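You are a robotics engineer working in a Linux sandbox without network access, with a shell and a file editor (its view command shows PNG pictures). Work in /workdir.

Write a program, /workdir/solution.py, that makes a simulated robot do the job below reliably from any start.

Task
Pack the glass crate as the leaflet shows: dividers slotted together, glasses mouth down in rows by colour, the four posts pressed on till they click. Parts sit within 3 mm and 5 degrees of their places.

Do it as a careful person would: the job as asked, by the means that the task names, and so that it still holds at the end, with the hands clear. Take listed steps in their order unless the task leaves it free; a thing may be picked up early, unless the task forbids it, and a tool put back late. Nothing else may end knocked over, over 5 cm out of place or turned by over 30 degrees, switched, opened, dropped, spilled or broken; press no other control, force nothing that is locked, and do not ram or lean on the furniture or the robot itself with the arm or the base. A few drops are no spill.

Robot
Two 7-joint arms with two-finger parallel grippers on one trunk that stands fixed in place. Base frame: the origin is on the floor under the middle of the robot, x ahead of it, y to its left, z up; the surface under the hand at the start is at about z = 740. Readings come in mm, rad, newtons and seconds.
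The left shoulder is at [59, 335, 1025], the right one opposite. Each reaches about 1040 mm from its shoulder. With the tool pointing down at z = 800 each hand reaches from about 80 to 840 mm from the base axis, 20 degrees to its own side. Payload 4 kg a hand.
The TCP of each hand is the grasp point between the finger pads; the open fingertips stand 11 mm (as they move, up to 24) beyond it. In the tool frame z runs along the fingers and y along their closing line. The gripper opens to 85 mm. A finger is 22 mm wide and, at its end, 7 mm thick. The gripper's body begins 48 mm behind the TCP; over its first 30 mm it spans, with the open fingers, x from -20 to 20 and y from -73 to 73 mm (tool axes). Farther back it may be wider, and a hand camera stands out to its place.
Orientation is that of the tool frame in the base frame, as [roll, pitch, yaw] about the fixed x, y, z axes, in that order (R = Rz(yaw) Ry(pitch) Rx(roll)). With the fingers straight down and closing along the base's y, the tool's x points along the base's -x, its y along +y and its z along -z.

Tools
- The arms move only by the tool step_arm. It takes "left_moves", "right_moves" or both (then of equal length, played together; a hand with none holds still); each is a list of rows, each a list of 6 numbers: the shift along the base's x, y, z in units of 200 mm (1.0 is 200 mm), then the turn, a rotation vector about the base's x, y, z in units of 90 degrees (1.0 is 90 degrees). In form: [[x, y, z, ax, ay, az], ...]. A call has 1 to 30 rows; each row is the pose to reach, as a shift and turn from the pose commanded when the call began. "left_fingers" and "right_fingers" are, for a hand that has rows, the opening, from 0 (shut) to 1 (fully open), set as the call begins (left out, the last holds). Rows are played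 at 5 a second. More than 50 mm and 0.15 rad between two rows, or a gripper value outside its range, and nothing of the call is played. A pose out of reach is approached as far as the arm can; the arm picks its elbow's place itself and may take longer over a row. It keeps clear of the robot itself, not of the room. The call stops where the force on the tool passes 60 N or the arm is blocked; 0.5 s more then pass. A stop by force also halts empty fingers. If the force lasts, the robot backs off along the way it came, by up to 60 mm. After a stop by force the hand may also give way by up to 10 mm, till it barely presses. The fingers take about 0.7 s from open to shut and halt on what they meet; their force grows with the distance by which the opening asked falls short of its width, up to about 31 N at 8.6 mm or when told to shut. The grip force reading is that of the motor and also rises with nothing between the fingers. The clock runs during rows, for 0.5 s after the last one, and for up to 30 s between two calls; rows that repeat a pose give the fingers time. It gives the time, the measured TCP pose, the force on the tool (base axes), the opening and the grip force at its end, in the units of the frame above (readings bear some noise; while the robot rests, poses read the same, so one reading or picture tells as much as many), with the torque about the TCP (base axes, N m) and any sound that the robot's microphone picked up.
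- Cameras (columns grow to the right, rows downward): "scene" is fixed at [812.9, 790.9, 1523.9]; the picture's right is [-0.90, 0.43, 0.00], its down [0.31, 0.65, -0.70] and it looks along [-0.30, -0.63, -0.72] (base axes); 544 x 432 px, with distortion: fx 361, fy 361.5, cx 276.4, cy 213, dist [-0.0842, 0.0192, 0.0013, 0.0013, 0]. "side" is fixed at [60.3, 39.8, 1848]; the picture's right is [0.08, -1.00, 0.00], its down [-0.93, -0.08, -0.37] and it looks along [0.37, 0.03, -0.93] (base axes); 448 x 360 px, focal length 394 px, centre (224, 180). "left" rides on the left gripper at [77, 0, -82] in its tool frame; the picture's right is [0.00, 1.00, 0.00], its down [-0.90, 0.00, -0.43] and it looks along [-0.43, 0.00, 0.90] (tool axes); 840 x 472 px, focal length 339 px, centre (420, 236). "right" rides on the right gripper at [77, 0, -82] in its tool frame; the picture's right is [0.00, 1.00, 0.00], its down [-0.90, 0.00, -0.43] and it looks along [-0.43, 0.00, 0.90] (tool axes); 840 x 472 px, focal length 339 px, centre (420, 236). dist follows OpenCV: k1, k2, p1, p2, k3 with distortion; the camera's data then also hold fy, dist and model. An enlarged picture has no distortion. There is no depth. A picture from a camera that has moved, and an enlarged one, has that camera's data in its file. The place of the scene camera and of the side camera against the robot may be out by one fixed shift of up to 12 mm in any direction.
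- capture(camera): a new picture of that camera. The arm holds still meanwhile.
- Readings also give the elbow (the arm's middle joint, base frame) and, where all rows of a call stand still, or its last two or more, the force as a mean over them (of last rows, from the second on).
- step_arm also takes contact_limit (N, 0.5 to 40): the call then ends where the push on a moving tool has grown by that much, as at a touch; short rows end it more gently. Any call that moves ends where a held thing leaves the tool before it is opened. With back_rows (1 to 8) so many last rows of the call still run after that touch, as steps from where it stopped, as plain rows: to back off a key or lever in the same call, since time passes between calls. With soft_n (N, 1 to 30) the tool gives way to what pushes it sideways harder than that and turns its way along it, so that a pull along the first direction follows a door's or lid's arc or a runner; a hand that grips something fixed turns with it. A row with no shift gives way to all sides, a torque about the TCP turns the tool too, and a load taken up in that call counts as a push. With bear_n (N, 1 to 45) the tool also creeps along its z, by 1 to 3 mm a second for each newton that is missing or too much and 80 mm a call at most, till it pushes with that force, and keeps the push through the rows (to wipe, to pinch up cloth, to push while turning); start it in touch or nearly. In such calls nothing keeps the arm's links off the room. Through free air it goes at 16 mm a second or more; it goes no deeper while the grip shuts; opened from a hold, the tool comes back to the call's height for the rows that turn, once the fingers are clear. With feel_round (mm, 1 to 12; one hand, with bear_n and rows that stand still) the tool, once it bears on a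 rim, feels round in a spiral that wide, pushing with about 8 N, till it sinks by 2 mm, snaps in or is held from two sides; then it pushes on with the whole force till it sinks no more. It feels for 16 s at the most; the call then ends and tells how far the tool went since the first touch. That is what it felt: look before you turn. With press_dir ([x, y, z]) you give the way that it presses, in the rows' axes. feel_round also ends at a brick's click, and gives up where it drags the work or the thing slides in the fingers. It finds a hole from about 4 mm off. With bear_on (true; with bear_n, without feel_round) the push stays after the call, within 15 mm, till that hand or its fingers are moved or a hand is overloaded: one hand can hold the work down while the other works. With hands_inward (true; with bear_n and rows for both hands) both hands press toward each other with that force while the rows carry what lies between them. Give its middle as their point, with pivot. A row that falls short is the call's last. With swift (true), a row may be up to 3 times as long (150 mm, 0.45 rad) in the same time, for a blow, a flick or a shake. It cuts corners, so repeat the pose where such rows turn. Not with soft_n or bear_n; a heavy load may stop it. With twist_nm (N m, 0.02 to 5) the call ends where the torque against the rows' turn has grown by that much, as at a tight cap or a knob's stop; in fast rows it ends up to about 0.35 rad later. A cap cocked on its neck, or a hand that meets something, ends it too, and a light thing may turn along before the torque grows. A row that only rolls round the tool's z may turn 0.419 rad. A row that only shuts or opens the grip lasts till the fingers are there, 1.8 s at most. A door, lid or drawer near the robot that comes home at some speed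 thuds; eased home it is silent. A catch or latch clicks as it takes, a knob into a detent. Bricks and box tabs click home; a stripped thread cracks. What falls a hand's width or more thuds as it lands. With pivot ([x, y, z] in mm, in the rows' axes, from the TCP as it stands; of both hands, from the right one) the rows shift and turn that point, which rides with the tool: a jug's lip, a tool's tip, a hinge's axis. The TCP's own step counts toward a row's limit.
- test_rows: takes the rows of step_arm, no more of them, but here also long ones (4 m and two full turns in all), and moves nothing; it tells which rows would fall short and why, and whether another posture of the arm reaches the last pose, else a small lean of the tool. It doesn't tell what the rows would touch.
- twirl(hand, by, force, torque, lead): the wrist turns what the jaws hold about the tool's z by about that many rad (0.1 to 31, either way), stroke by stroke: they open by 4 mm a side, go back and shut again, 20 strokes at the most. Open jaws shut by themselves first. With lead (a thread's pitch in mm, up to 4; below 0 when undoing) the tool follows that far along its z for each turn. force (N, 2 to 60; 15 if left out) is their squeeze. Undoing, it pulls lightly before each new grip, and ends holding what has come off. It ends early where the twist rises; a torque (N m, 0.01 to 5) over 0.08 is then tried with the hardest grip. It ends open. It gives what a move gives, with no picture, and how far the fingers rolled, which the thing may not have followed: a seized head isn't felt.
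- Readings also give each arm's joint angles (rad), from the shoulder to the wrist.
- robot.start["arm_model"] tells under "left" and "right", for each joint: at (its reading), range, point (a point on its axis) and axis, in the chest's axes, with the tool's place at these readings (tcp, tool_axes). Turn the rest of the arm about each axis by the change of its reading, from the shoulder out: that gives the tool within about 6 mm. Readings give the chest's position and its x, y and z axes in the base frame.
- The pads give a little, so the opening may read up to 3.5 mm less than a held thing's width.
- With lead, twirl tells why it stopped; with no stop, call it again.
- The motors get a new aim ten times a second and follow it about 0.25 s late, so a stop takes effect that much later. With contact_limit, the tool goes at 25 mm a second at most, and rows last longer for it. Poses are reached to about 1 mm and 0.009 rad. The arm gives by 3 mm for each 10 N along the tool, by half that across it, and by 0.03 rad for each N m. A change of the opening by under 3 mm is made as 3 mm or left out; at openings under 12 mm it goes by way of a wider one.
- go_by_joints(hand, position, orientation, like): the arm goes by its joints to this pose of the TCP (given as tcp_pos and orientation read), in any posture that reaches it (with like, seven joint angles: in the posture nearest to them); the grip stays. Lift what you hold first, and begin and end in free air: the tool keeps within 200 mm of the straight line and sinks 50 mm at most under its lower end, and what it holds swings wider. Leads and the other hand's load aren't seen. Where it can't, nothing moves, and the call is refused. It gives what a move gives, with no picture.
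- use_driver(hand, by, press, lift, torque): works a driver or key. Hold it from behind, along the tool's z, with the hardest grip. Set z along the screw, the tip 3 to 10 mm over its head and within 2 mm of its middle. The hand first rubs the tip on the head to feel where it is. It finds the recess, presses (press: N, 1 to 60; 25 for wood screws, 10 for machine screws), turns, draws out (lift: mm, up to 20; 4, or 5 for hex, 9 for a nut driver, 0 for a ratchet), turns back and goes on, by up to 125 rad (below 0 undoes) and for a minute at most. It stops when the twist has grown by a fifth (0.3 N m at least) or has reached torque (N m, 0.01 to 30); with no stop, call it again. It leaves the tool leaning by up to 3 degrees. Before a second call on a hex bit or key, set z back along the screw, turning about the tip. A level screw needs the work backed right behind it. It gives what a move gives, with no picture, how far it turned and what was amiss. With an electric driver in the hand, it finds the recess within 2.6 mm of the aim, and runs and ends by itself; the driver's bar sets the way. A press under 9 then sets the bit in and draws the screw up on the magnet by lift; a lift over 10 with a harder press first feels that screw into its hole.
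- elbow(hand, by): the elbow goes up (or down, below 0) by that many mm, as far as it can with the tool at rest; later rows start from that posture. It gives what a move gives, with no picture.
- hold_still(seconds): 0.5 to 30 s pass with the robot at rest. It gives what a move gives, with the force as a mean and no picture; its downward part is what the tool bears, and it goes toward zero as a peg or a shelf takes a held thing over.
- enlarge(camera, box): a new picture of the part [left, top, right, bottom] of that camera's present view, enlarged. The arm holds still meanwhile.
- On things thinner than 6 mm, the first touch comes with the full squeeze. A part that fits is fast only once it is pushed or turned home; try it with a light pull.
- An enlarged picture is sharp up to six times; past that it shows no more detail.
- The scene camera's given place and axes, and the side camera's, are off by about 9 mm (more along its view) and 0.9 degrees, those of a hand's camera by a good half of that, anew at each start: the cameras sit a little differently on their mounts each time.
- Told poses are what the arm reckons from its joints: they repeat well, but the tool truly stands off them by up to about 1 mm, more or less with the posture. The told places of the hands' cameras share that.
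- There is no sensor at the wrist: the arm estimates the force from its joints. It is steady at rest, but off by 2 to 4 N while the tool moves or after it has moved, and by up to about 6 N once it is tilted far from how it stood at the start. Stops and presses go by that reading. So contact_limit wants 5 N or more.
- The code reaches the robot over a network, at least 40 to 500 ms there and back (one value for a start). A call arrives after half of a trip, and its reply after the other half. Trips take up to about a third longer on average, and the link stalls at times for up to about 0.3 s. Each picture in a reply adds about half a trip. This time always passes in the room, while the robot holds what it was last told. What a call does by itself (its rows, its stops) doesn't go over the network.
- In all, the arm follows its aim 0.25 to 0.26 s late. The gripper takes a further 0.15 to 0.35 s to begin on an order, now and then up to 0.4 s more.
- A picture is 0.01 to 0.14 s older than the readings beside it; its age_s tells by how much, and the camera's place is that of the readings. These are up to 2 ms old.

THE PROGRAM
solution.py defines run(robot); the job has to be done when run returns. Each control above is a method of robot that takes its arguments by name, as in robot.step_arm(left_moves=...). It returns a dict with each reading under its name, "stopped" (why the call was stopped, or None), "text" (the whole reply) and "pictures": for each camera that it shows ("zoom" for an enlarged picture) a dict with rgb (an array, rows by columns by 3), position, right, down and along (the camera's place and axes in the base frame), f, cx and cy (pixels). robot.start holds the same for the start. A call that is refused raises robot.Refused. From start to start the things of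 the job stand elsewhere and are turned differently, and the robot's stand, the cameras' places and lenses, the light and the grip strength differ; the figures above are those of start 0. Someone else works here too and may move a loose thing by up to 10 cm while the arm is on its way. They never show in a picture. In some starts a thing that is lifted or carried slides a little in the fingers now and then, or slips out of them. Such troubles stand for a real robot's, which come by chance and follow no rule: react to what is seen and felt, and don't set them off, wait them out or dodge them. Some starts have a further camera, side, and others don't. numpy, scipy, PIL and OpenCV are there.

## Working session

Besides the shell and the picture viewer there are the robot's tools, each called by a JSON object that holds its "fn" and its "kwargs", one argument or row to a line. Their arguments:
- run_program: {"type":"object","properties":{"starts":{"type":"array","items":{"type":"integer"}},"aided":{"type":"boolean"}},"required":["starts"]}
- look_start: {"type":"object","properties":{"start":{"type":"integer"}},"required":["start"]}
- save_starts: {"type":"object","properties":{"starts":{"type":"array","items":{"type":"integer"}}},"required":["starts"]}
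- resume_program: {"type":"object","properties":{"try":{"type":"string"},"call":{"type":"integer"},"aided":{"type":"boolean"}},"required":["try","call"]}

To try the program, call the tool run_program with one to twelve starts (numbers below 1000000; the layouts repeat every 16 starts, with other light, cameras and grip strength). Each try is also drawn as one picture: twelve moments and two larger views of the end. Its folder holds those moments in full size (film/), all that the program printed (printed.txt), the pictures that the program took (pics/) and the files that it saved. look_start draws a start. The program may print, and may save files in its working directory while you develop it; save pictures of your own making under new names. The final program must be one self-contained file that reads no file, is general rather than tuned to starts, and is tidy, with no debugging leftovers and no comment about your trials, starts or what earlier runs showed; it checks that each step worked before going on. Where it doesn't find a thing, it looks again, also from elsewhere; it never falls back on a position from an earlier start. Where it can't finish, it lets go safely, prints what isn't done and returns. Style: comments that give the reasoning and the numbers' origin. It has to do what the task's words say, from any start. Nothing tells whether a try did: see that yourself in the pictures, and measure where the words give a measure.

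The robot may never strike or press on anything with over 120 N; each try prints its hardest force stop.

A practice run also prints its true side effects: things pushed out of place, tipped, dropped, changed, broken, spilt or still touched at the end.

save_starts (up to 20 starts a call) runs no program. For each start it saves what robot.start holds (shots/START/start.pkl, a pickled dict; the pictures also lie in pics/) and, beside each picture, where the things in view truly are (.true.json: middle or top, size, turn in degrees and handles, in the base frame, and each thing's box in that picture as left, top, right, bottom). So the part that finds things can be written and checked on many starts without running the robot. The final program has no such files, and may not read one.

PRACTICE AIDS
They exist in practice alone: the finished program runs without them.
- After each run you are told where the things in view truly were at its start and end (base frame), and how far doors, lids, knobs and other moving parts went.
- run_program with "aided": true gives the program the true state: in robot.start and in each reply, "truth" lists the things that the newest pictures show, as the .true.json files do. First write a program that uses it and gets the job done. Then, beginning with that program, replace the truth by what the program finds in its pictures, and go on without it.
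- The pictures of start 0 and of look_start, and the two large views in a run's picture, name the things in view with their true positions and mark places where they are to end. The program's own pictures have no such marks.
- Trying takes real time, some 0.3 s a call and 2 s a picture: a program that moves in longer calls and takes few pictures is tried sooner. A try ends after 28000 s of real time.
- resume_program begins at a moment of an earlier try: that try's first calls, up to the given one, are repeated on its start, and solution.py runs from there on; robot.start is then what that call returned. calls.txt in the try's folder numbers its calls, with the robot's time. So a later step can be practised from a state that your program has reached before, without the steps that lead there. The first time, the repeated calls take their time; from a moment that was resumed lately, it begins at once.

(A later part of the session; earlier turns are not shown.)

```bash
cd /workdir && cat dev/p5_*.py dev/p6_*.py
```

```text
# ---------------------------------------------------------------------------
# Finding parts that have fallen, and may lie in any way
# ---------------------------------------------------------------------------
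FREE_POSE = (4, 4, 4, 8, 8, 8)
LOWEST, HIGHEST = TABLE - 3.0, TABLE + 115.0        # a part may lie on the packed crate


def axes_about(z):
    """Axes with this z; their y is level."""
    y = unit(np.cross(UP, z)) if abs(z[2]) < 0.9999 else heading(90)
    return np.stack([np.cross(y, z), y, z], axis=1)


def all_directions(count):
    heights = np.linspace(1, -1, count)
    return [np.sqrt(1 - z * z) * heading(137.5 * n) + z * UP for n, z in enumerate(heights)]


def support(views, edges_in, shifts=np.zeros((1, 3)), blur=1.0):
    """How well all pictures bear out the edges that edges_in(view) gives, for each shift."""
    return np.mean([view.score_shifts(unsigned(edges_in(view)), "lab", shifts, blur) for view in views], axis=0)


def merit(views, part):
    """Of a fitted part, 0 to 2."""
    return part.share + support(views, part.edges)[0]


def showing(views, place):
    """The pictures that have this place well inside their frame."""
    return [view for view in views if np.all(np.abs(view.project(place) - view.middle) < view.middle - 15)]


def has_colour(hue, colour):
    if colour == "red":
        return hue[..., 0] > RED
    way, strength = unit(np.array(HUES[colour])), np.linalg.norm(HUES[colour])
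    return (hue @ way > 0.72 * strength) & (unit(hue) @ way > np.cos(np.radians(28)))


def coloured_lumps(views, centre, span, colour, size):
    """The middles of lumps of about this size that have the colour in all pictures of them."""
    step = size / 7
    layers = []
    heights = np.arange(TABLE + step / 2, HIGHEST, step)
    for z in heights:
        points = plan_points(centre, 0.0, span, step, z)
        layers.append(share_of_views(views, points, lambda hue: has_colour(hue, colour), 2) > 0.7)
    filled = uniform_filter(np.float32(layers), 7, mode="constant")
    return [np.r_[points[i][:2], heights[filled[:, i[0], i[1]].argmax()]] for i in peaks(filled.max(axis=0), 0.3, 5)[:3]]


def find_fallen_round(views, centre, span, kind, colour):
    """Glasses or posts: each lump of their colour is tried with its axis every 17 degrees."""
    size = 2 * GLASS_BASE if kind == "glass" else 2 * POST_RADIUS
    shifts = grid(*[(size / 4, size / 12)] * 3)
    found = []
    for lump in coloured_lumps(views, centre, span, colour, size):
        near, starts = showing(views, lump), []
        for direction in all_directions(140):
            part = Part(kind, colour, lump, axes_about(direction))
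            part.origin += lump - part.middle
            scores = support(near, part.edges, shifts, 2.0)
            starts.append((scores.max(), part.moved(part.origin + shifts[scores.argmax()])))
        starts = [part for _, part in sorted(starts, key=lambda start: -start[0])[:5]]
        starts += [part.nudged(np.array([0, 0, 0, 0, 180.0, 0]), part.axes) for part in starts[:2]]
        fits = [part.fitted(near, FREE_POSE, reaches=(8, 6, 4, 3, 2, 2)) for part in starts] if len(near) > 1 else []
        best = max(fits, key=lambda fit: merit(near, fit), default=None)
        # True ones have a merit of 1.3 (glass) and 1.6 (post) or more; lumps of other things less.
        if best and merit(near, best) > (1.15 if kind == "glass" else 1.52):
            best.axes = axes_about(best.axes[:, 2]) if best.lean > 2.5 else np.eye(3)
            found.append(best)
    return found


def straight_edges(view):
    """The rays to both ends of each long straight edge that has something grey at its side."""
    lab = view.channel("lab")
    plain = np.uint8(np.clip(2.5 * lab[..., 0], 0, 255)), np.uint8(np.clip(60 + 3 * lab[..., 1], 0, 255))
    found = [cv2.createLineSegmentDetector().detect(image)[0] for image in plain]
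    ends = np.concatenate([np.zeros((0, 1, 4))] + [lines for lines in found if lines is not None]).reshape(-1, 2, 2) + 0.5
    ends = ends[np.linalg.norm(ends[:, 1] - ends[:, 0], axis=1) > 45]
    middles, across = ends.mean(axis=1)[:, None], unit(ends[:, 1] - ends[:, 0])[:, None, ::-1] * [1, -1]
    beside = middles + across * np.array([[-3.0], [3.0]])
    grey = (np.linalg.norm(pick(view.channel("hue"), beside), axis=-1) < 13) & view.sees(beside)
    ends = ends[grey.any(axis=1)]
    return unit(np.concatenate([(ends - view.middle) / view.focus, np.ones((len(ends), 2, 1))], axis=-1) @ view.to_camera)


def lines_in_space(views, centre, span):
    """Stretches of line over the table that two pictures agree on, by their two ends."""
    rays, lines = [straight_edges(view) for view in views], [np.zeros((0, 2, 3))]
    for a, b in itertools.permutations(range(len(views)), 2):
        # An edge and the eye span a plane; the other picture's rays meet it at the line's ends.
        normals = unit(np.cross(rays[b][:, 0], rays[b][:, 1]))
        steepness = np.einsum("aek,bk->abe", rays[a], normals)
        reach = (normals @ (views[b].eye - views[a].eye))[:, None] / np.where(np.abs(steepness) < 0.1, np.nan, steepness)
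        ends = views[a].eye + reach[..., None] * rays[a][:, None]
        along, middle = ends[:, :, 1] - ends[:, :, 0], ends.mean(axis=2)
        length = np.linalg.norm(along, axis=-1)
        overlap = np.einsum("abk,bk->ab", unit(middle - views[b].eye), unit(rays[b].sum(axis=1)))
        good = ((ends[..., 2].min(axis=-1) > LOWEST) & (ends[..., 2].max(axis=-1) < HIGHEST) & (length > 40)
                & (length < DIVIDER_LENGTH + 6) & (np.abs(along[..., 2]) < 0.5 * length)
                & (np.abs(middle[..., :2] - centre[:2]).max(axis=-1) < span)
                & (overlap > np.einsum("bk,bk->b", rays[b][:, 0], unit(rays[b].sum(axis=1)))))
        lines.append(ends[good])
    return np.concatenate(lines)


def divider_on_line(views, ends):
    """The likeliest divider that has this line for a long edge, and its score."""
    middle, along = ends.mean(axis=0), unit(ends[1] - ends[0])
    frame = axes_about(along)
    edge = line(*ends, 20)
    angles = np.radians(np.arange(0, 360, 4))
    ways = np.cos(angles)[:, None] * frame[:, 0] + np.sin(angles)[:, None] * frame[:, 1]
    ways = ways[middle[2] + DIVIDER_HEIGHT * ways[:, 2] > LOWEST]
    up = ways[support(views, lambda _: edge, DIVIDER_HEIGHT * ways).argmax()]
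    divider = Part("divider", None, middle, np.stack([along, np.cross(up, along), up], axis=1))
    shifts = grid((98 - np.linalg.norm(ends[1] - ends[0]) / 2, 1.5)) * along
    outline = [divider.at(corners) for corners in ([(-94, 0, 4), (-94, 0, 32)], [(94, 0, 4), (94, 0, 32)],
                                                   [(-90, 0, 0), (90, 0, 0)], [(-90, 0, 36), (90, 0, 36)])]
    scores = np.prod([support(views, lambda _: line(*side, 12), shifts, 1.5) for side in outline], axis=0)
    return scores.max(), divider.moved(middle + shifts[scores.argmax()])


def in_crate_wall(crate, part):
    """Whether a part would run through the crate's wall, whose straight edges are like a divider's."""
    x, y, z = np.abs((part.skin() - in_crate(crate, (0, 0, 0))) @ turn_z(crate[2])).T
    return np.mean((np.abs(np.maximum(x, y) - 99) < 7) & (z < WALL_TOP + 2)) > 0.15


def find_fallen_dividers(views, centre, span, crate):
    """Dividers, by long edges that several pictures agree on. The slots tell them from other
    strips, and tell which way up they belong."""
    lines = lines_in_space(views, np.asarray(centre), span)
    starts = [divider_on_line(near, ends) for ends in lines[:800] for near in [showing(views, ends.mean(axis=0))] if len(near) > 1]
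    print('lines', len(lines))  #D
    tried, found = [], []
    for _, start in sorted(starts, key=lambda start: -start[0]):
        near = showing(views, start.middle)
        if (len(tried) < 25 and len(near) > 1 and not in_crate_wall(crate, start)
                and all(np.linalg.norm(start.middle - other) > 6 for other in tried)):
            tried.append(start.middle)
            # Each edge is a pair of lines, 4 mm apart, so there are several fair fits close by.
            fits = [start.nudged(np.array([0, aside, 0, roll, 0, 0.0]), start.axes).fitted(near, FREE_POSE)
                    for aside in (-2, 2) for roll in (-6, 0, 6)]
            divider = max(fits, key=lambda fit: fit.share)
            flipped = divider.nudged(np.array([0, 0, 0, 180.0, 0, 0]), divider.axes)
            flipped.share = divider.share
            slots = [support(near, lambda view: way.edges(view, slot_shape))[0] for way in (divider, flipped)]
            divider.colour = flipped.colour = divider_colour(near, divider)
            divider.slots = flipped.slots = (max(slots), min(slots))  #D
            if abs(slots[0] - slots[1]) > 0.12 and merit(near, divider) > 1.36 and not in_crate_wall(crate, divider):
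                found.append(divider if (slots[0] > slots[1]) == (divider.colour == "white") else flipped)
    return found


# ---------------------------------------------------------------------------
# Moving a hand
# ---------------------------------------------------------------------------
UPPER_ARM, FOREARM = 421.0, 314.0
TRAVEL_HEIGHT = 900.0       # a held glass hangs 64 mm lower and still clears the others
DIVIDER_TRAVEL_HEIGHT = 866.0       # it hangs 45 mm lower and meets nothing over 800 high
PARKED = {"left": np.array([460.0, 420.0, 950.0]), "right": np.array([480.0, -350.0, 950.0])}


class Dropped(Setback):
    """What the hand held has left it."""


class OutOfReach(Setback):
    """The arm couldn't get where it was sent."""


def stand_of(axes):
    """A tool's stand as a yaw about its own axis and a lean (a rotation vector) from straight down."""
    along = axes[:, 2]
    lean = unit(np.cross(along, UP)) * angle_between(along, -UP)
    return bearing(-turned_by(-lean) @ axes[:, 0]), lean


def gentle_shares(rows):
    """How far along a move of this many full rows each row is, with short ones at both ends."""
    pace = np.r_[0.4, np.ones(int(np.ceil(rows)) - 1), 0.7, 0.3] if rows > 1 else np.array([0.6, 0.4])
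    return np.cumsum(pace) / pace.sum()


def hand_boxes(opening):
    """The half of the hand at +y, as boxes (lowest and highest corner) in the tool frame."""
    half, tip = opening / 2, fingertip(opening)
    return np.array([((-11, half, tip - 38), (11, half + 7, tip)),               # pad
                     ((-9, half + 7, tip - 45), (9, half + 14, tip - 10)),       # its back
                     ((-16, half, tip - 60), (16, half + 24, tip - 34)),         # knuckle
                     ((-20, 0, -78), (20, half + 36, tip - 48)),                 # links
                     ((-40, 0, -150), (40, 45, -78)),                            # body
                     ((-57, 0, -125), (-30, 25, -85)),                           # cable box
                     ((55, 0, -170), (103, 48, -82)),                            # camera
                     ((-48, 0, -330), (60, 48, -150))])                          # wrist


def hand_skin(tcp, axes, opening, count=2):
    """For each of the hand's boxes and each side, count x count x count points that span it."""
    boxes, shares = hand_boxes(opening), box_corners(*[np.linspace(0, 1, count)] * 3)
    points = boxes[:, :1] + shares * (boxes[:, 1:] - boxes[:, :1])
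    return np.stack([points, points * [1, -1, 1]], axis=1) @ axes.T + tcp


def hand_clearance(tcp, axes, opening, points):
    """The distance, up to 15 mm, from the hand to the nearest of these points, and from all
    but its fingers to a tray's floor."""
    boxes = hand_boxes(opening)
    local = (points - tcp) @ axes
    local[:, 1] = np.abs(local[:, 1])
    local = local[(local[:, 1] < 90) & (np.abs(local[:, 0] - 20) < 100) & (local[:, 2] < 40)]
    outside = np.maximum(boxes[:, None, 0] - local, local - boxes[:, None, 1])
    distances = np.linalg.norm(np.maximum(outside, 0), axis=-1) + np.minimum(outside.max(axis=-1), 0)
    return min(distances.min(initial=15.0), hand_skin(tcp, axes, opening)[2:, ..., 2].min() - TRAY)


class Hand:
    """One arm. Its yaw counts on through the wrist's one turn of travel, whose middle is where
    the camera looks back at the shoulder."""

    def __init__(self, robot, side):
        self.robot, self.side = robot, side
        self.mount = np.zeros(6)
        self.held = None            # the part in the fingers, in the tool's frame
        self.grasp = None           # how it was taken
        self.clicks = 0
        self.yaw = 0.0
        self.read(robot.start)

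    def read(self, reply):
        self.reply = reply
        self.tcp = np.array(reply[self.side + "_tcp_pos"], float)
        self.axes = Rotation.from_euler("xyz", reply[self.side + "_orientation"]).as_matrix()
        self.opening = reply[self.side + "_width"]
        self.force = np.array(reply[self.side + "_force"], float)  #D
        self.joints = reply[self.side + "_joint angles"]
        yaw, self.lean = stand_of(self.axes)
        self.yaw += wrapped(yaw - self.yaw)
        self.clicks += any(line.startswith("heard") and ("snap" in line or "click" in line)
                           for line in reply["text"].splitlines())
        if self.held and (self.opening < self.grasp.width / 2 or "held thing left" in (reply.get("stopped") or "")):
            part, self.held = self.held, None
            raise Dropped(f"the {part.name} slipped out of the fingers")
        return reply

    @property
    def carried(self):
        """The held part in the base frame."""
        return self.held.out_of(self.tcp, self.axes)

    @property
    def travel_height(self):
        return DIVIDER_TRAVEL_HEIGHT if self.held and self.held.kind == "divider" else TRAVEL_HEIGHT

    def middle_yaw(self, place):
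        return bearing(np.asarray(place) - SHOULDER[self.side]) + 180.0

    def roll(self, place, yaw):
        """How far the wrist is from the middle of its travel."""
        return wrapped(yaw - self.middle_yaw(place))

    def wrist(self, place, axes):
        """From the shoulder to the wrist joint."""
        return np.asarray(place) - WRIST_BACK * axes[:, 2] - SHOULDER[self.side]

    def strain(self, place, axes):
        """How awkward a pose is: near 0 well inside the arm's range, 1 or more at its limits."""
        reach = self.wrist(place, axes)
        distance = np.linalg.norm(reach)
        if not 250 < distance < UPPER_ARM + FOREARM:
            return 9.0
        out = reach / distance
        foot = (distance ** 2 + UPPER_ARM ** 2 - FOREARM ** 2) / (2 * distance)
        elbow = foot * out + np.sqrt(UPPER_ARM ** 2 - foot ** 2) * unit(UP - out[2] * out)
        bend = angle_between(reach - elbow, axes[:, 2])
        roll = abs(self.roll(place, stand_of(axes)[0]))
        # The elbow folds to 243 mm, the wrist bends by 117 degrees and rolls by 175; a wall
        # stands at the table's right end.
        return max((distance - 660) / 55, (340 - distance) / 65, (bend - 95) / 17, (roll - 120) / 45,
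                   np.sqrt(roll / 1800), (-500 - SHOULDER[self.side][1] - reach[1]) / 70)

    @property
    def wound_up(self):
        """Whether the shoulder or the wrist has gone over into its mirror posture. That reaches
        the same poses, but meets the stops of the rolling joints."""
        return max(np.abs(self.joints[0:5:2])) > 1.5 or self.joints[5] < 0.3

    def unwind(self):
        """Brings the arm, high over its parking place, into the posture with the elbow up and the
        rolling joints amid their travel."""
        home = np.r_[PARKED[self.side][:2], 1090.0]
        with contextlib.suppress(OutOfReach):
            self.rise(home[2])
        try:
            self.read(self.robot.go_by_joints(hand=self.side, position=home.tolist(), orientation=[np.pi, 0.0, 0.0],
                                              like=[0.0, 0.1, 0.0, 1.5, 0.0, 1.5, 0.0]))
        except self.robot.Refused:
            self.go(home, tool_axes(180))
        self.yaw = self.middle_yaw(self.tcp) + self.roll(self.tcp, self.yaw)

    def park(self):
        if self.wound_up:
            self.unwind()
        self.rise()
        if apart(self.tcp, PARKED[self.side]) > 60 or np.linalg.norm(self.lean) > 10:
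            self.go(PARKED[self.side], tool_axes(180))

    def play(self, poses, opening=None, **options):
        """One call of step_arm. The rows are counted from the pose as read, while the robot
        counts from the pose last commanded: that takes out what the last move left over."""
        rows = [[*((place - self.tcp) / 200).tolist(),
                 *(Rotation.from_matrix(axes @ self.axes.T).as_rotvec(degrees=True) / 90).tolist()]
                for place, axes in poses]
        options[self.side + "_moves"] = rows
        if opening is not None:
            options[self.side + "_fingers"] = float(np.clip(opening / FULLY_OPEN, 0, 1))
        try:
            return self.read(self.robot.step_arm(**options))
        except self.robot.Refused as refusal:
            raise Setback(f"a move of the {self.side} arm was refused ({refusal})") from None

    def play_freely(self, poses, opening=None):
        # 22 rows keep a call's turn under half a turn, which a rotation vector can hold.
        for part in np.array_split(np.arange(len(poses)), (len(poses) + 21) // 22):
            reply = self.play([poses[i] for i in part], opening)
            if reply["stopped"] or "out of reach" in reply["text"]:
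                raise OutOfReach(f"the {self.side} arm didn't get there ({reply['stopped'] or 'out of reach'})")

    def path(self, place, axes):
        """Poses from here to there that start and end gently. TCP and wrist go straight, but
        bend outward where the wrist would pass closer to the shoulder than the elbow folds."""
        yaw, lean = stand_of(axes)
        yaw = self.middle_yaw(place) + self.roll(place, yaw)
        nearest = min(300.0, *(np.hypot(*self.wrist(*end)[:2]) for end in ((self.tcp, self.axes), (place, axes))))

        def pose(share):
            turned = turned_by(self.lean + share * (lean - self.lean)) @ tool_axes(self.yaw + share * (yaw - self.yaw))
            point = self.tcp + share * (place - self.tcp)
            out = self.wrist(point, turned) * [1, 1, 0]
            return point + unit(out) * max(0.0, nearest - np.linalg.norm(out)), turned

        shares = np.linspace(0, 1, 41)
        points, stands = map(np.array, zip(*map(pose, shares)))
        # A row may go 50 mm and turn by 8.6 degrees; a load is carried more gently.
        ways = np.linalg.norm(np.diff(points, axis=0), axis=1) / (30.0 if self.held else 45.0)
        turns = np.degrees(Rotation.from_matrix(stands[1:] @ stands[:-1].transpose(0, 2, 1)).magnitude()) / 7.5
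        rows = np.r_[0, np.cumsum(np.maximum(ways, turns) + 1e-6)]
        return [pose(share) for share in np.interp(gentle_shares(rows[-1]) * rows[-1], rows, shares)]

    def go(self, place, axes, opening=None, rest=0):
        """A move through free air."""
        poses = self.path(np.array(place, float), axes)
        self.play_freely(poses + poses[-1:] * rest, opening)

    def pose_at(self, place, axes):
        """Like `go`, and then takes out what is left: moves end up to 1 mm and 0.5 degrees off."""
        self.go(place, axes, rest=2)
        if np.linalg.norm(self.tcp - place) > 0.5:
            self.go(place, axes, rest=1)

    def shift(self, way, step):
        self.play_freely([(self.tcp + share * way, self.axes) for share in gentle_shares(np.linalg.norm(way) / step)])

    def rise(self, height=None):
        way = (height or self.travel_height) - self.tcp[2]
        if way > 1:
            self.shift(way * UP, 30.0 if self.held else 45.0)

    def travel(self, place, axes, opening=None):
        """Up, across and down to `place`."""
        self.rise()
        self.go([place[0], place[1], max(place[2], self.travel_height)], axes, opening)
        self.go(place, axes, rest=2)

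    def feel(self, way, limit=8.0, step=2.5):
        """Goes by `way` and tells whether a touch stopped it. The arm follows 0.25 s late and
        gives 0.3 mm a newton, so each mm of `step` adds up to 4 N to a touch."""
        places = np.linspace(self.tcp, self.tcp + way, int(np.linalg.norm(way) / step) + 2)[1:]
        for part in np.array_split(places, (len(places) + 29) // 30):
            if self.play([(place, self.axes) for place in part], contact_limit=limit)["stopped"]:
                return True
        return False

    def feel_round(self, width, push):
        """Searches in a spiral for the way down, and pushes on when it has found it."""
        self.play([(self.tcp, self.axes)] * 2, bear_n=push, feel_round=width, press_dir=[0.0, 0.0, -1.0])

    def grip(self, opening):
        self.play([(self.tcp, self.axes)] * 2, opening)

    def close_on(self, grasp):
        """Shuts the fingers, and checks by their opening that the part is between them."""
        self.grip(0)
        print('   gripped', self.opening, self.tcp - grasp.tcp, self.force)  #D
        if abs(self.opening - grasp.width) > min(4.0, grasp.width / 2):
            self.grip(grasp.width + grasp.play)
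            raise Setback(f"the fingers didn't close on the {grasp.part.name}")
        self.grasp, self.held = grasp, grasp.part.within(self.tcp, self.axes)
        self.held.origin[1] += grasp.held.middle[1] - self.held.middle[1]      # the fingers centre it

    def let_go(self, wider, away=45.0 * UP):
        """Opens the fingers and leaves the part, which it returns as it was left."""
        part, self.held = self.carried, None
        self.grip(max(self.opening, self.grasp.width) + wider)
        self.shift(away, 15.0)
        return part

    def look(self):
        picture = self.robot.capture(camera=self.side)["pictures"][self.side]
        return View(picture, self.tcp, self.axes, self.opening, self.mount).veil_fingers()

    def look_from(self, eye, axes):
        """Brings the camera to `eye` and takes a picture once the arm is at rest."""
        self.rise()
        self.go(eye - axes @ CAMERA_PLACE, axes, None if self.held else FULLY_OPEN, rest=2)
        view = self.look()
        if self.held:
            view.veil(self.carried.skin())
        return view

    def look_at(self, place, height, yaw, back, obstacles=np.zeros((0, 3))):
        """A picture of a place on the table from about `height` over it and `back` before it,
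        with the yaw and tilt near this one that suit the arm best."""
        options = []
        for turn, tilt, higher in itertools.product(range(-30, 31, 10), (0, -10, 10, -20, 20), (0, 70)):
            eye, axes = np.r_[place[:2], TABLE + height + higher] - back * heading(yaw), tool_axes(yaw + turn, tilt)
            tcp = eye - axes @ CAMERA_PLACE
            options.append((4 * self.strain(tcp, axes) ** 2 + abs(turn) / 60 + abs(tilt) / 30 + higher / 50
                            + 15 - hand_clearance(tcp, axes, FULLY_OPEN, obstacles), (eye, axes)))
        return self.look_from(*cheapest(options))
```

```bash
cd /workdir && cat dev/p7_grasps.py
```

```text
# ---------------------------------------------------------------------------
# Grasps, and seeing parts from close by
# ---------------------------------------------------------------------------
PACK, PASS, SHIFT = "pack it", "pass it to the other hand", "lay it elsewhere"
GLASS_WIDTH = 46.5          # where the fingertips meet it, 42 mm from its mouth
ON_ITS_SIDE = turn_y(-90.0)         # from the base's axes to those of a part that lies along x
OVERTURNED = np.diag([1.0, -1.0, -1.0])


class Grasp:
    """Where on a part the middle of the fingertips goes and how the tool stands (both in the
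    part's frame), how wide the part is there, how much wider the fingers come in, and what the
    grasp is good for. With `to_floor` the fingertips may meet what the part lies on."""

    def __init__(self, part, point, stand, width, play, use=PACK, to_floor=False):
        self.part, self.point, self.stand = part, point, stand
        self.width, self.play, self.use, self.to_floor = width, play, use, to_floor
        self.axes = part.axes @ stand
        self.tcp = part.at(point) - fingertip(width) * self.axes[:, 2]
        self.held = part.within(self.tcp, self.axes)
        self.lean = angle_between(self.axes[:, 2], -UP)

    def on(self, part):
        """The same grasp on the part in another place."""
        return Grasp(part, self.point, self.stand, self.width, self.play, self.use, self.to_floor)


def divider_grasps(part):
    # By its faces, 14 mm off its middle, so that the camera is right over one end.
    grasps = [Grasp(part, (x, 0, DIVIDER_HEIGHT - 15), tool_axes(yaw), DIVIDER_THICKNESS, 20)
              for x, yaw in ((-14, 0), (14, 180))]
    # To pass it on, one hand holds it well to one end, which leaves the middle to the other.
    for x, yaw in itertools.product((-72, -58, -44, 44, 58, 72), (0, 180)):
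        grasps += [Grasp(part, (x, 0, 15), OVERTURNED @ tool_axes(yaw), DIVIDER_THICKNESS, 20, PASS),
                   Grasp(part, (x, 0, DIVIDER_HEIGHT - 15), tool_axes(yaw), DIVIDER_THICKNESS, 20, PASS)]
        # One that lies flat is pinched by its long edges, with the fingertips level.
        along = part.axes[:, 0] * np.cos(np.radians(yaw))
        stand = part.axes.T @ tool_axes(bearing(along), 90 - angle_between(along, UP))
        across, through = np.abs(stand[2, 1]), np.abs(stand[1, 1])
        if across > 0.75:
            point = np.array([x, 0, DIVIDER_HEIGHT / 2]) + (5 + through * DIVIDER_HEIGHT / 2) * stand[:, 2]
            grasps += [Grasp(part, point, stand, DIVIDER_HEIGHT * across + DIVIDER_THICKNESS * through, play, PASS, True)
                       for play in (12, 7)]
    return grasps


def glass_grasps(part):
    yaws = range(0, 360, 15)
    # The fingertips stay 6 mm over the dividers.
    grasps = [Grasp(part, 42 * UP, tool_axes(yaw, tilt), GLASS_WIDTH, play)
              for yaw in yaws for tilt in (0, -10, -20, -30) for play in (18, 10)]
    # One that stands on its base or lies is held near its mouth, which leaves the base free.
    grasps += [Grasp(part, 24 * UP, OVERTURNED @ tool_axes(yaw, tilt), 2 * GLASS_MOUTH - 1, 14, PASS)
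               for yaw in yaws for tilt in (0, -20, -35)]
    return grasps + [Grasp(part, (10, 0, along), ON_ITS_SIDE @ tool_axes(yaw, tilt), 2 * GLASS_MOUTH - 2, play, PASS)
                     for yaw in (0, 180) for tilt in (0, -20, 20, -40, 35) for along in (14, 22) for play in (16, 9)]


def post_grasps(part):
    width = 2 * POST_RADIUS
    if part.lean < 30:
        return [Grasp(part, 14 * UP, tool_axes(yaw, tilt), width, 10) for yaw in range(0, 360, 15) for tilt in (0, -15, -30, -45)]
    # A lying post, whose x points down, stands up when the tool swings by 90 degrees. At a tilt
    # over 44 the camera would meet the table.
    grasps = [Grasp(part, (1, 0, along), ON_ITS_SIDE @ tool_axes(180, tilt), width, 10)
              for along in (13, 17, 20) for tilt in (44, 40, 35)]
    # Where there is no room for that it is first laid elsewhere: by its sides, or by its ends
    # where something lies close beside it.
    grasps += [Grasp(part, (depth, 0, along), ON_ITS_SIDE @ tool_axes(yaw, tilt), width, 10, SHIFT)
               for yaw in (0, 180) for along in (8, 16, 24)
               for tilt, depth in ((0, 4), (0, 2.5), (-20, 2), (-40, 1), (-55, 0), (20, 2), (35, 1))]
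    return grasps + [Grasp(part, (depth, aside, POST_HEIGHT / 2), ON_ITS_SIDE @ tool_axes(yaw, tilt), POST_HEIGHT, 10, SHIFT)
                     for yaw in (90, 270) for aside in (0, -6, 6)
                     for tilt, depth in ((0, 6), (0, 3.5), (-20, 4), (-35, 2), (20, 4), (30, 3))]


def grasps_of(part, use=None, steepest=58.0):
    """All grasps, or those of one use, whose tool leans by no more than `steepest`."""
    grasps = {"divider": divider_grasps, "glass": glass_grasps, "post": post_grasps}[part.kind](part)
    return [grasp for grasp in grasps if grasp.lean <= steepest and use in (None, grasp.use)]


def upright_tilt(held):
    """The tool's tilt at which a held part's z points up."""
    z = held.axes[:, 2]
    return float(np.degrees(np.arctan2(-z[0], -z[2])))


def pose_for(held, origin, yaw):
    """The hand's (TCP, axes) that holds a part upright with its origin there."""
    axes = tool_axes(yaw, upright_tilt(held))
    return origin - axes @ held.origin, axes


def seen_closely(view, part):
    """A part that rests within some mm of where it is thought to be, as this picture shows it."""
    if part.kind == "divider":
        frame = turn_z(bearing(part.axes[:, 0]))
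        part = part.sought(view, grid((10, 1.0), (6, 0.6), (0, 1)), grid((0, 1), (0, 1), (4, 0.5)), frame)
        return part.fitted([view], (2, 1, 0.5, 0.01, 0.01, 1), frame, reaches=(3, 2, 2))
    lying = part.lean > 30 and part.lean < 150
    turns, turning = grid((0, 1), (0, 1), (16 * lying, 4)), 4 if lying else 0.01
    if part.kind == "post":
        part = part.sought(view, grid((7, 1.0), (7, 1.0), (0, 1)), turns, channel="hue")
        return part.fitted([view], (2, 2, 0.5, 0.01, 0.01, turning))
    # From afar, a glass on a tray may have been taken for one on the table, or the other way round.
    standing = part.lean < 1 and part.origin[2] < TRAY + 4
    starts = [part] + [part.moved(np.r_[part.origin[:2], foot]) for foot in (TABLE, TRAY) if standing]
    return max((start.sought(view, grid((9, 1.0), (9, 1.0), (0, 1)), turns)
                .fitted([view], (2, 2, 0.3, 0.01, 0.01, turning), reaches=(3, 2, 2)) for start in starts),
               key=lambda fit: fit.share)


def seen_in_hand(view, held, slides):
    """The held part as the picture shows it. The pads fix its y, and its turn about x and z.
    It may have slid along any of these directions (tool frame), so each is tried in steps;
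    nothing but a clearly better fit is taken for a slide."""
    shape = post_top_shape if held.kind == "post" else None

    def fit(shift, turn=0.0):
        start = held.nudged(np.r_[shift, 0, turn, 0], np.eye(3)).out_of(view.tcp, view.axes)
        seen = start.fitted([view], (1.5, 0.5, 1.5, 0.3, 1.5, 0.3), view.axes, shape, reaches=(5, 3, 2, 2))
        return seen.share - min(0.012 * np.linalg.norm(shift), 0.12) - 0.01 * abs(turn), seen

    fits = [fit(np.zeros(3))] + [fit(far * way * [1, 0, 1]) for way in slides for far in np.arange(2.5, 21, 2.5)]
    if max(worth for worth, _ in fits) < 0.5:
        fits += [fit(shift, turn) for shift in grid((6, 3), (0, 1), (6, 3)) for turn in (-12, -6, 0, 6, 12)]
    seen = max(fits, key=lambda f: f[0])[1]
    held = seen.within(view.tcp, view.axes)
    held.share = seen.share
    return held


def seen_in_air(view, part, holder):
    """A part in the other hand, whose tool has the axes `holder`, as this picture shows it.
    Pinched by its edges, a divider may have rolled between the pads."""
    turns = grid((21, 7) if part.kind == "divider" else (0, 1), (6, 1.5), (0, 1))
    shifts = grid((9, 1.5), (9, 1.5), (6, 3)) @ (holder.T @ view.axes).T
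    shifts = shifts[np.abs(shifts[:, 1]) < 4.6]             # the pads hold it in their middle
    return part.sought(view, shifts, turns, holder).fitted([view], (2, 2, 2, 4, 2, 1), holder, reaches=(3, 2, 2))


def seen_in_place(views, part):
    """A packed part, as these pictures show it."""
    if part.kind == "divider":          # the guides fix all but its height and pitch
        starts = [part.nudged(np.array([0, 0, up, 0, 0, 0.0]), part.axes) for up in (0, 4, 8)]
        spread = (1, 0.3, 3, 0.3, 2, 0.2)
    else:
        starts = [part.moved(part.origin + shift) for shift in grid((2.5, 2.5), (2.5, 2.5), (0, 1))]
        spread = (2, 2, 0.5, 0.5, 0.5, 0.01)
    return max((start.fitted(views, spread, part.axes, reaches=(4, 3, 2)) for start in starts), key=lambda fit: fit.share)


def sits_in(part, place):
    """Whether a part is in this place. A glass has 5 mm of play toward the corners of its cell."""
    aligned = part.kind != "divider" or abs(part.axes[:, 0] @ place.axes[:, 0]) > 0.997
    return (part.name == place.name and aligned and apart(part.middle, place.middle) < 6
            and abs(part.middle[2] - place.middle[2]) < 3 and angle_between(part.axes[:, 2], place.axes[:, 2]) < 4)
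```

```bash
cd /workdir && sed -n 1,270p dev/p7_job.py
```

```text
# ---------------------------------------------------------------------------
# Grasps, and seeing parts from close by
# ---------------------------------------------------------------------------
OPEN_TO_LEAVE = {"divider": 12.0, "glass": 7.0, "post": 8.0}        # more than the part's width


class Grasp:
    """Where on a part the middle of the fingertips goes, how the tool stands, how wide the part
    is there, and how much wider the fingers come in."""

    def __init__(self, part, point, yaw, tilt, width, play):
        self.part, self.point, self.yaw, self.tilt = part, point, yaw, tilt
        self.width, self.play = width, play
        self.axes = tool_axes(yaw, tilt)
        self.tcp = part.at(point) - fingertip(width) * self.axes[:, 2]
        self.held = part.within(self.tcp, self.axes)

    def on(self, part):
        """The same grasp on the part as it has been seen anew."""
        turn = Rotation.from_matrix(part.axes @ self.part.axes.T).as_rotvec(degrees=True)[2]
        return Grasp(part, self.point, self.yaw + turn, self.tilt, self.width, self.play)


def packing_grasps(part):
    """The grasps from which a part can go straight into the crate."""
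    width, yaws = WIDTH[part.kind], range(0, 360, 15)
    if part.kind == "divider":
        # 14 mm off its middle, so that the camera is right over one end.
        return [Grasp(part, (-14 * way, 0, DIVIDER_HEIGHT - 15), bearing(way * part.axes[:, 0]), 0.0, width, 20)
                for way in (1, -1)]
    if part.kind == "glass":
        # The fingertips stay 6 mm over the dividers.
        return [Grasp(part, 42 * UP, yaw, tilt, width, play)
                for yaw in yaws for tilt in (0, -10, -20, -30) for play in (18, 10)]
    if part.lean < 45:
        return [Grasp(part, 14 * UP, yaw, tilt, width, 10) for yaw in yaws for tilt in (0, -15, -30, -45)]
    # A lying post stands up when the tool swings by 90 degrees. At over 40 the camera
    # would come too near the table. The part's x points down.
    return [Grasp(part, (1, 0, along), bearing(-part.axes[:, 2]), tilt, width, 10)
            for along in (13, 17) for tilt in (40, 35)]


def shifting_grasps(post):
    """Grasps that only serve to lay a post elsewhere: by its sides, or by its ends where
    something lies close beside it."""
    pin = bearing(post.axes[:, 2])
    sides = [Grasp(post, (depth, 0, along), pin + way, tilt, WIDTH["post"], 10) for way in (0, 180)
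             for along in (8, 16, 24) for tilt, depth in ((0, 4), (0, 2.5), (-20, 2), (-40, 1), (-55, 0), (20, 2), (35, 1))]
    ends = [Grasp(post, (depth, aside, POST_HEIGHT / 2), pin + way, tilt, POST_HEIGHT, 10) for way in (90, 270)
            for aside in (0, -6, 6) for tilt, depth in ((0, 6), (0, 3.5), (-20, 4), (-35, 2), (20, 4), (30, 3))]
    return sides + ends


def upright_tilt(held):
    """The tool's tilt at which a held part's z points up."""
    z = held.axes[:, 2]
    return float(np.degrees(np.arctan2(-z[0], -z[2])))


def pose_for(held, origin, yaw, tilt=None):
    """The hand's (TCP, yaw, tilt) that puts a held part's origin there, upright if no tilt is given."""
    tilt = upright_tilt(held) if tilt is None else tilt
    return origin - tool_axes(yaw, tilt) @ held.origin, yaw, tilt


def seen_closely(view, part):
    """A part that rests within some mm of where it is thought to be, as this picture shows it."""
    if part.kind == "divider":
        part = part.sought(view, grid((10, 1.0), (6, 0.6), (0, 1)), [(0, 0, a) for a in np.arange(-4, 4.1, 0.5)], part.axes)
        return part.fitted([view], (2, 1, 0.5, 0.01, 0.01, 1), part.axes, reaches=(3, 2, 2))
    if part.kind == "glass":
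        starts = (part.moved(np.r_[part.origin[:2], foot]).sought(view, grid((9, 1.0), (9, 1.0), (0, 1)), [(0, 0, 0)])
                  for foot in (TABLE, TRAY))
        return max((start.fitted([view], (2, 2, 0.3, 0.01, 0.01, 0.01), reaches=(3, 2, 2)) for start in starts),
                   key=lambda fit: fit.share)
    turns = np.arange(-16, 17, 4) if part.lean > 45 else [0]
    part = part.sought(view, grid((7, 1.0), (7, 1.0), (0, 1)), [(0, 0, a) for a in turns], channel="hue")
    return part.fitted([view], (2, 2, 0.5, 0.01, 0.01, 4 if part.lean > 45 else 0.01))


def seen_in_hand(view, held, slides):
    """The held part as the picture shows it. The pads fix its y, and its turn about x and z.
    It may have slid along any of these directions (tool frame), so each is tried in steps;
    nothing but a clearly better fit is taken for a slide."""
    def fit(shift, turn=0.0):
        start = held.nudged(np.r_[shift, 0, turn, 0], np.eye(3)).out_of(view.tcp, view.axes)
        seen = start.fitted([view], (1.5, 0.5, 1.5, 0.3, 1.5, 0.3), view.axes, reaches=(5, 3, 2, 2))
        return seen.share - min(0.012 * np.linalg.norm(shift), 0.09) - 0.01 * abs(turn), seen

    fits = [fit(np.zeros(3))] + [fit(far * way * [1, 0, 1]) for way in slides for far in np.arange(2.5, 21, 2.5)]
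    if max(merit for merit, _ in fits) < 0.5:
        fits += [fit(shift, turn) for shift in grid((6, 3), (0, 1), (6, 3)) for turn in (-12, -6, 0, 6, 12)]
    seen = max(fits, key=lambda f: f[0])[1]
    held = seen.within(view.tcp, view.axes)
    held.share = seen.share
    return held


def seen_in_place(view, part):
    """A part that has just been packed, as the picture shows it."""
    if part.kind == "divider":          # the guides fix all but its height and pitch
        starts = [part.nudged(np.array([0, 0, up, 0, 0, 0.0]), part.axes) for up in (0, 4, 8)]
        spread = (1, 0.3, 3, 0.3, 2, 0.2)
    else:
        starts = [part.moved(part.origin + shift) for shift in grid((2, 2), (2, 2), (0, 1))]
        spread = (2, 2, 0.5, 0.5, 0.5, 0.01)
    return max((start.fitted([view], spread, part.axes, reaches=(4, 3, 2)) for start in starts), key=lambda fit: fit.share)


# ---------------------------------------------------------------------------
# The job
# ---------------------------------------------------------------------------
def leaflet():
    """Each part at its place in the crate's frame, in the leaflet's order: the white dividers
    (slots up) square to the labelled wall, the black ones across them, green glasses in the
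    row farthest from the label, then orange, then blue, and a post on each corner."""
    guides, cells = (-GUIDE_AT, GUIDE_AT), (-CELL_PITCH, 0.0, CELL_PITCH)
    return ([Part("divider", "white", (x, 0, FLOOR), turn_z(90)) for x in guides]
            + [Part("divider", "black", (0, y, FLOOR), np.eye(3)) for y in guides]
            + [Part("glass", colour, (x, y, FLOOR), np.eye(3))
               for colour, y in zip(("green", "orange", "blue"), cells[::-1]) for x in cells]
            + [Part("post", "red", corner, np.eye(3)) for corner in box_corners(*[(-BOSS_AT, BOSS_AT)] * 2, [BOSS_TOP])])


PARKED = {"left": (460.0, 420.0, 950.0), "right": (480.0, -350.0, 950.0)}
# Each hand's half of the table as (middle, half width), and the camera's (place, yaw, tilt)
# for pictures that show all of it from at least two sides.
AREA = {"left": ((450.0, 350.0), 330.0), "right": ((570.0, -230.0), 380.0)}
SURVEYS = {
    "left": [((500, 130, 1080), 110, -5), ((580, 340, 1080), 180, 5), ((500, 560, 1080), 250, -5)],
    "right": [((520, -20, 1100), 255, -5), ((740, -250, 1120), 180, -20), ((560, -280, 1100), 180, 0),
              ((520, -420, 1100), 105, -5)]}
# Over its place a part is first held high enough to clear all that is in the crate, then just
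# over what it has to enter.
LOOK_HEIGHT = {"divider": 74.0, "glass": 72.0, "post": 32.0}
ENTRY_HEIGHT = {"divider": 45.0, "glass": 45.0, "post": 16.0}
LEAST_SHARE = {"divider": 0.6, "glass": 0.45, "post": 0.5}      # of its edges, for a part to count as seen
TRIES = 5


class Job:
    def __init__(self, robot):
        self.robot = robot
        self.left, self.right = Hand(robot, "left"), Hand(robot, "right")
        self.crate = self.tray = None
        self.holders = np.zeros((0, 3))
        self.places = leaflet()
        self.packed = []        # of the places
        self.loose = []         # parts still to pack, as last seen
        self.failed = []        # (TCP, yaw, tilt) that didn't work
        self.taken = None       # the last grasp

    def other(self, hand):
        return self.left if hand is self.right else self.right

    def make_way(self, hand):
        """Gets this hand's arm into a good posture and the other one out of its way."""
        self.park(self.other(hand))
        if hand.wound_up and not hand.held:
            print('unwinding', hand.side, hand.joints)  #D
            hand.unwind()

    def park(self, hand):
        hand.rise()
        if apart(hand.tcp, PARKED[hand.side]) > 60:
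            hand.go(PARKED[hand.side], 180, 0)

    # ----- the crate -----
    def in_place(self, part, crate=None):
        crate = self.crate if crate is None else crate
        return part.out_of(in_crate(crate, (0, 0, 0)), turn_z(crate[2]))

    def prepare(self):
        """Sets both hand cameras right, and finds the crate and its label."""
        views = []
        for hand in (self.left, self.right):
            view = View(self.robot.start["pictures"][hand.side], hand.tcp, hand.axes, hand.opening, hand.mount)
            hand.unwind()
            again = hand.look()
            hand.mount, share = mount_by_fingers([view, again])
            print(hand.side, 'mount', hand.mount, round(share, 2), hand.joints)  #D
            view.remount(hand.mount)
            views.append(view.veil_fingers())
        self.crate = self.find_crate(self.right, (500.0, 20.0), 260.0, views)
        redness = {}
        for hand, sides in ((self.right, ((90, 200), (180, 70), (225, 70))), (self.left, ((270, 200), (0, 200), (135, 70)))):
            self.make_way(hand)
            views = [hand.look_at(in_crate(self.crate, (0, 0, 0)), 230, self.crate[2] + side, back) for side, back in sides]
            hand.mount, self.crate, share = mount_by_crate(views, hand.mount, self.crate)
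            print(hand.side, 'mount', hand.mount, self.crate, round(share, 2))  #D
            if share < 0.6:
                raise Setback("the crate's edges don't fit its pictures")
            for view in views:
                view.remount(hand.mount)
                self.read_label(view, redness)
        # A label measures 35 and more, a bare wall 1.
        for turn in sorted((0, 90, 180, 270), key=lambda turn: turn in redness):
            if max(redness.values(), default=0) < 12:
                hand = self.left if turn == 180 else self.right
                self.make_way(hand)
                self.read_label(hand.look_at(in_crate(self.crate, (0, 0, 0)), 190, self.crate[2] + turn + 90, 190), redness)
        print('labels', redness)  #D
        if max(redness.values(), default=0) < 12:
            raise Setback("the crate's label wasn't found")
        self.crate[2] += max(redness, key=redness.get)

    def read_label(self, view, redness):
        for turn in (0, 90, 180, 270):
            seen = label_redness(view, self.crate + [0, 0, turn, 0])
            if seen is not None:
                redness[turn] = max(seen, redness.get(turn, 0))

    def find_crate(self, hand, centre, span, views=()):
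        """Searches these pictures, and then new ones from several sides."""
        def more_views():
            for yaw in (180, 120, 240):
                self.make_way(hand)
                yield self.without_held(hand, hand.look_at((*centre, TABLE), 330, yaw, 110))

        for view in itertools.chain(views, more_views()):
            crate, share = fit_crate(view, search_crate(view, centre, span, TABLE))
            print('find_crate', crate, round(share, 2))  #D
            if share > 0.65:
                return crate
        raise Setback("the crate wasn't found")

    def without_held(self, hand, view):
        if hand.held:
            view.veil(hand.held.out_of(hand.tcp, hand.axes).skin())
        return view

    def crate_in(self, hand, view):
        """The crate as this picture shows it. If it has been moved it is found anew; it is
        taken to have turned by less than 45 degrees, which keeps its label's side."""
        crate, share = fit_crate(view, self.crate)
        print('   crate', crate - self.crate, round(share, 2))  #D
        if share < 0.62:
            self.crate_moved(hand)
        self.crate = np.r_[crate[:3], self.crate[3]]
        return crate

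    def crate_moved(self, hand):
        crate = self.find_crate(hand, self.crate[:2], 140.0)
        self.crate = np.r_[crate[:2], self.crate[2] + wrapped(crate[2] - self.crate[2], 90), self.crate[3]]
        raise Setback("the crate wasn't where it had been")

    # ----- finding parts -----
    def survey(self, hand, kind):
        """Finds all loose parts of a kind on this hand's half of the table."""
        self.make_way(hand)
        views = [hand.look_from(*pose) for pose in SURVEYS[hand.side]]
        for view in views:
            view.veil(in_crate(self.crate, box_corners((-116, 116), (-116, 116), (0, 50))))
            for place in self.packed:
                view.veil(self.in_place(place).skin())
        if hand is self.left:
            self.tray = Tray(views, *AREA["left"])
        if kind == "glass":
            found = find_glasses(views, *AREA[hand.side])
        elif kind == "post":
            found = find_posts(views, *AREA[hand.side], self.tray.floor_at)
        else:
            yaws = bearing(self.tray.axes[:, 1]) + np.arange(-4.0, 4.1)
            found = find_dividers(views, self.tray.origin, 190, yaws, self.tray.floor_at)
            if not len(self.holders) and found:         # two clips, 8 mm high, keep each one upright
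                self.holders = np.concatenate([d.at(box_corners((-76, -66, 66, 76), (-5, 5), [8])) for d in found])
        print('found', kind, *['%s %s %.2f/%.2f%s' % (p.colour, p.middle.round(), p.score, p.share, ' lying %.0f' % bearing(p.axes[:, 2]) if p.lean > 45 else '') for p in found], sep=' | ')  #D
        self.loose = [part for part in self.loose if part.kind != kind] + found

    def candidates(self, hand, place):
```

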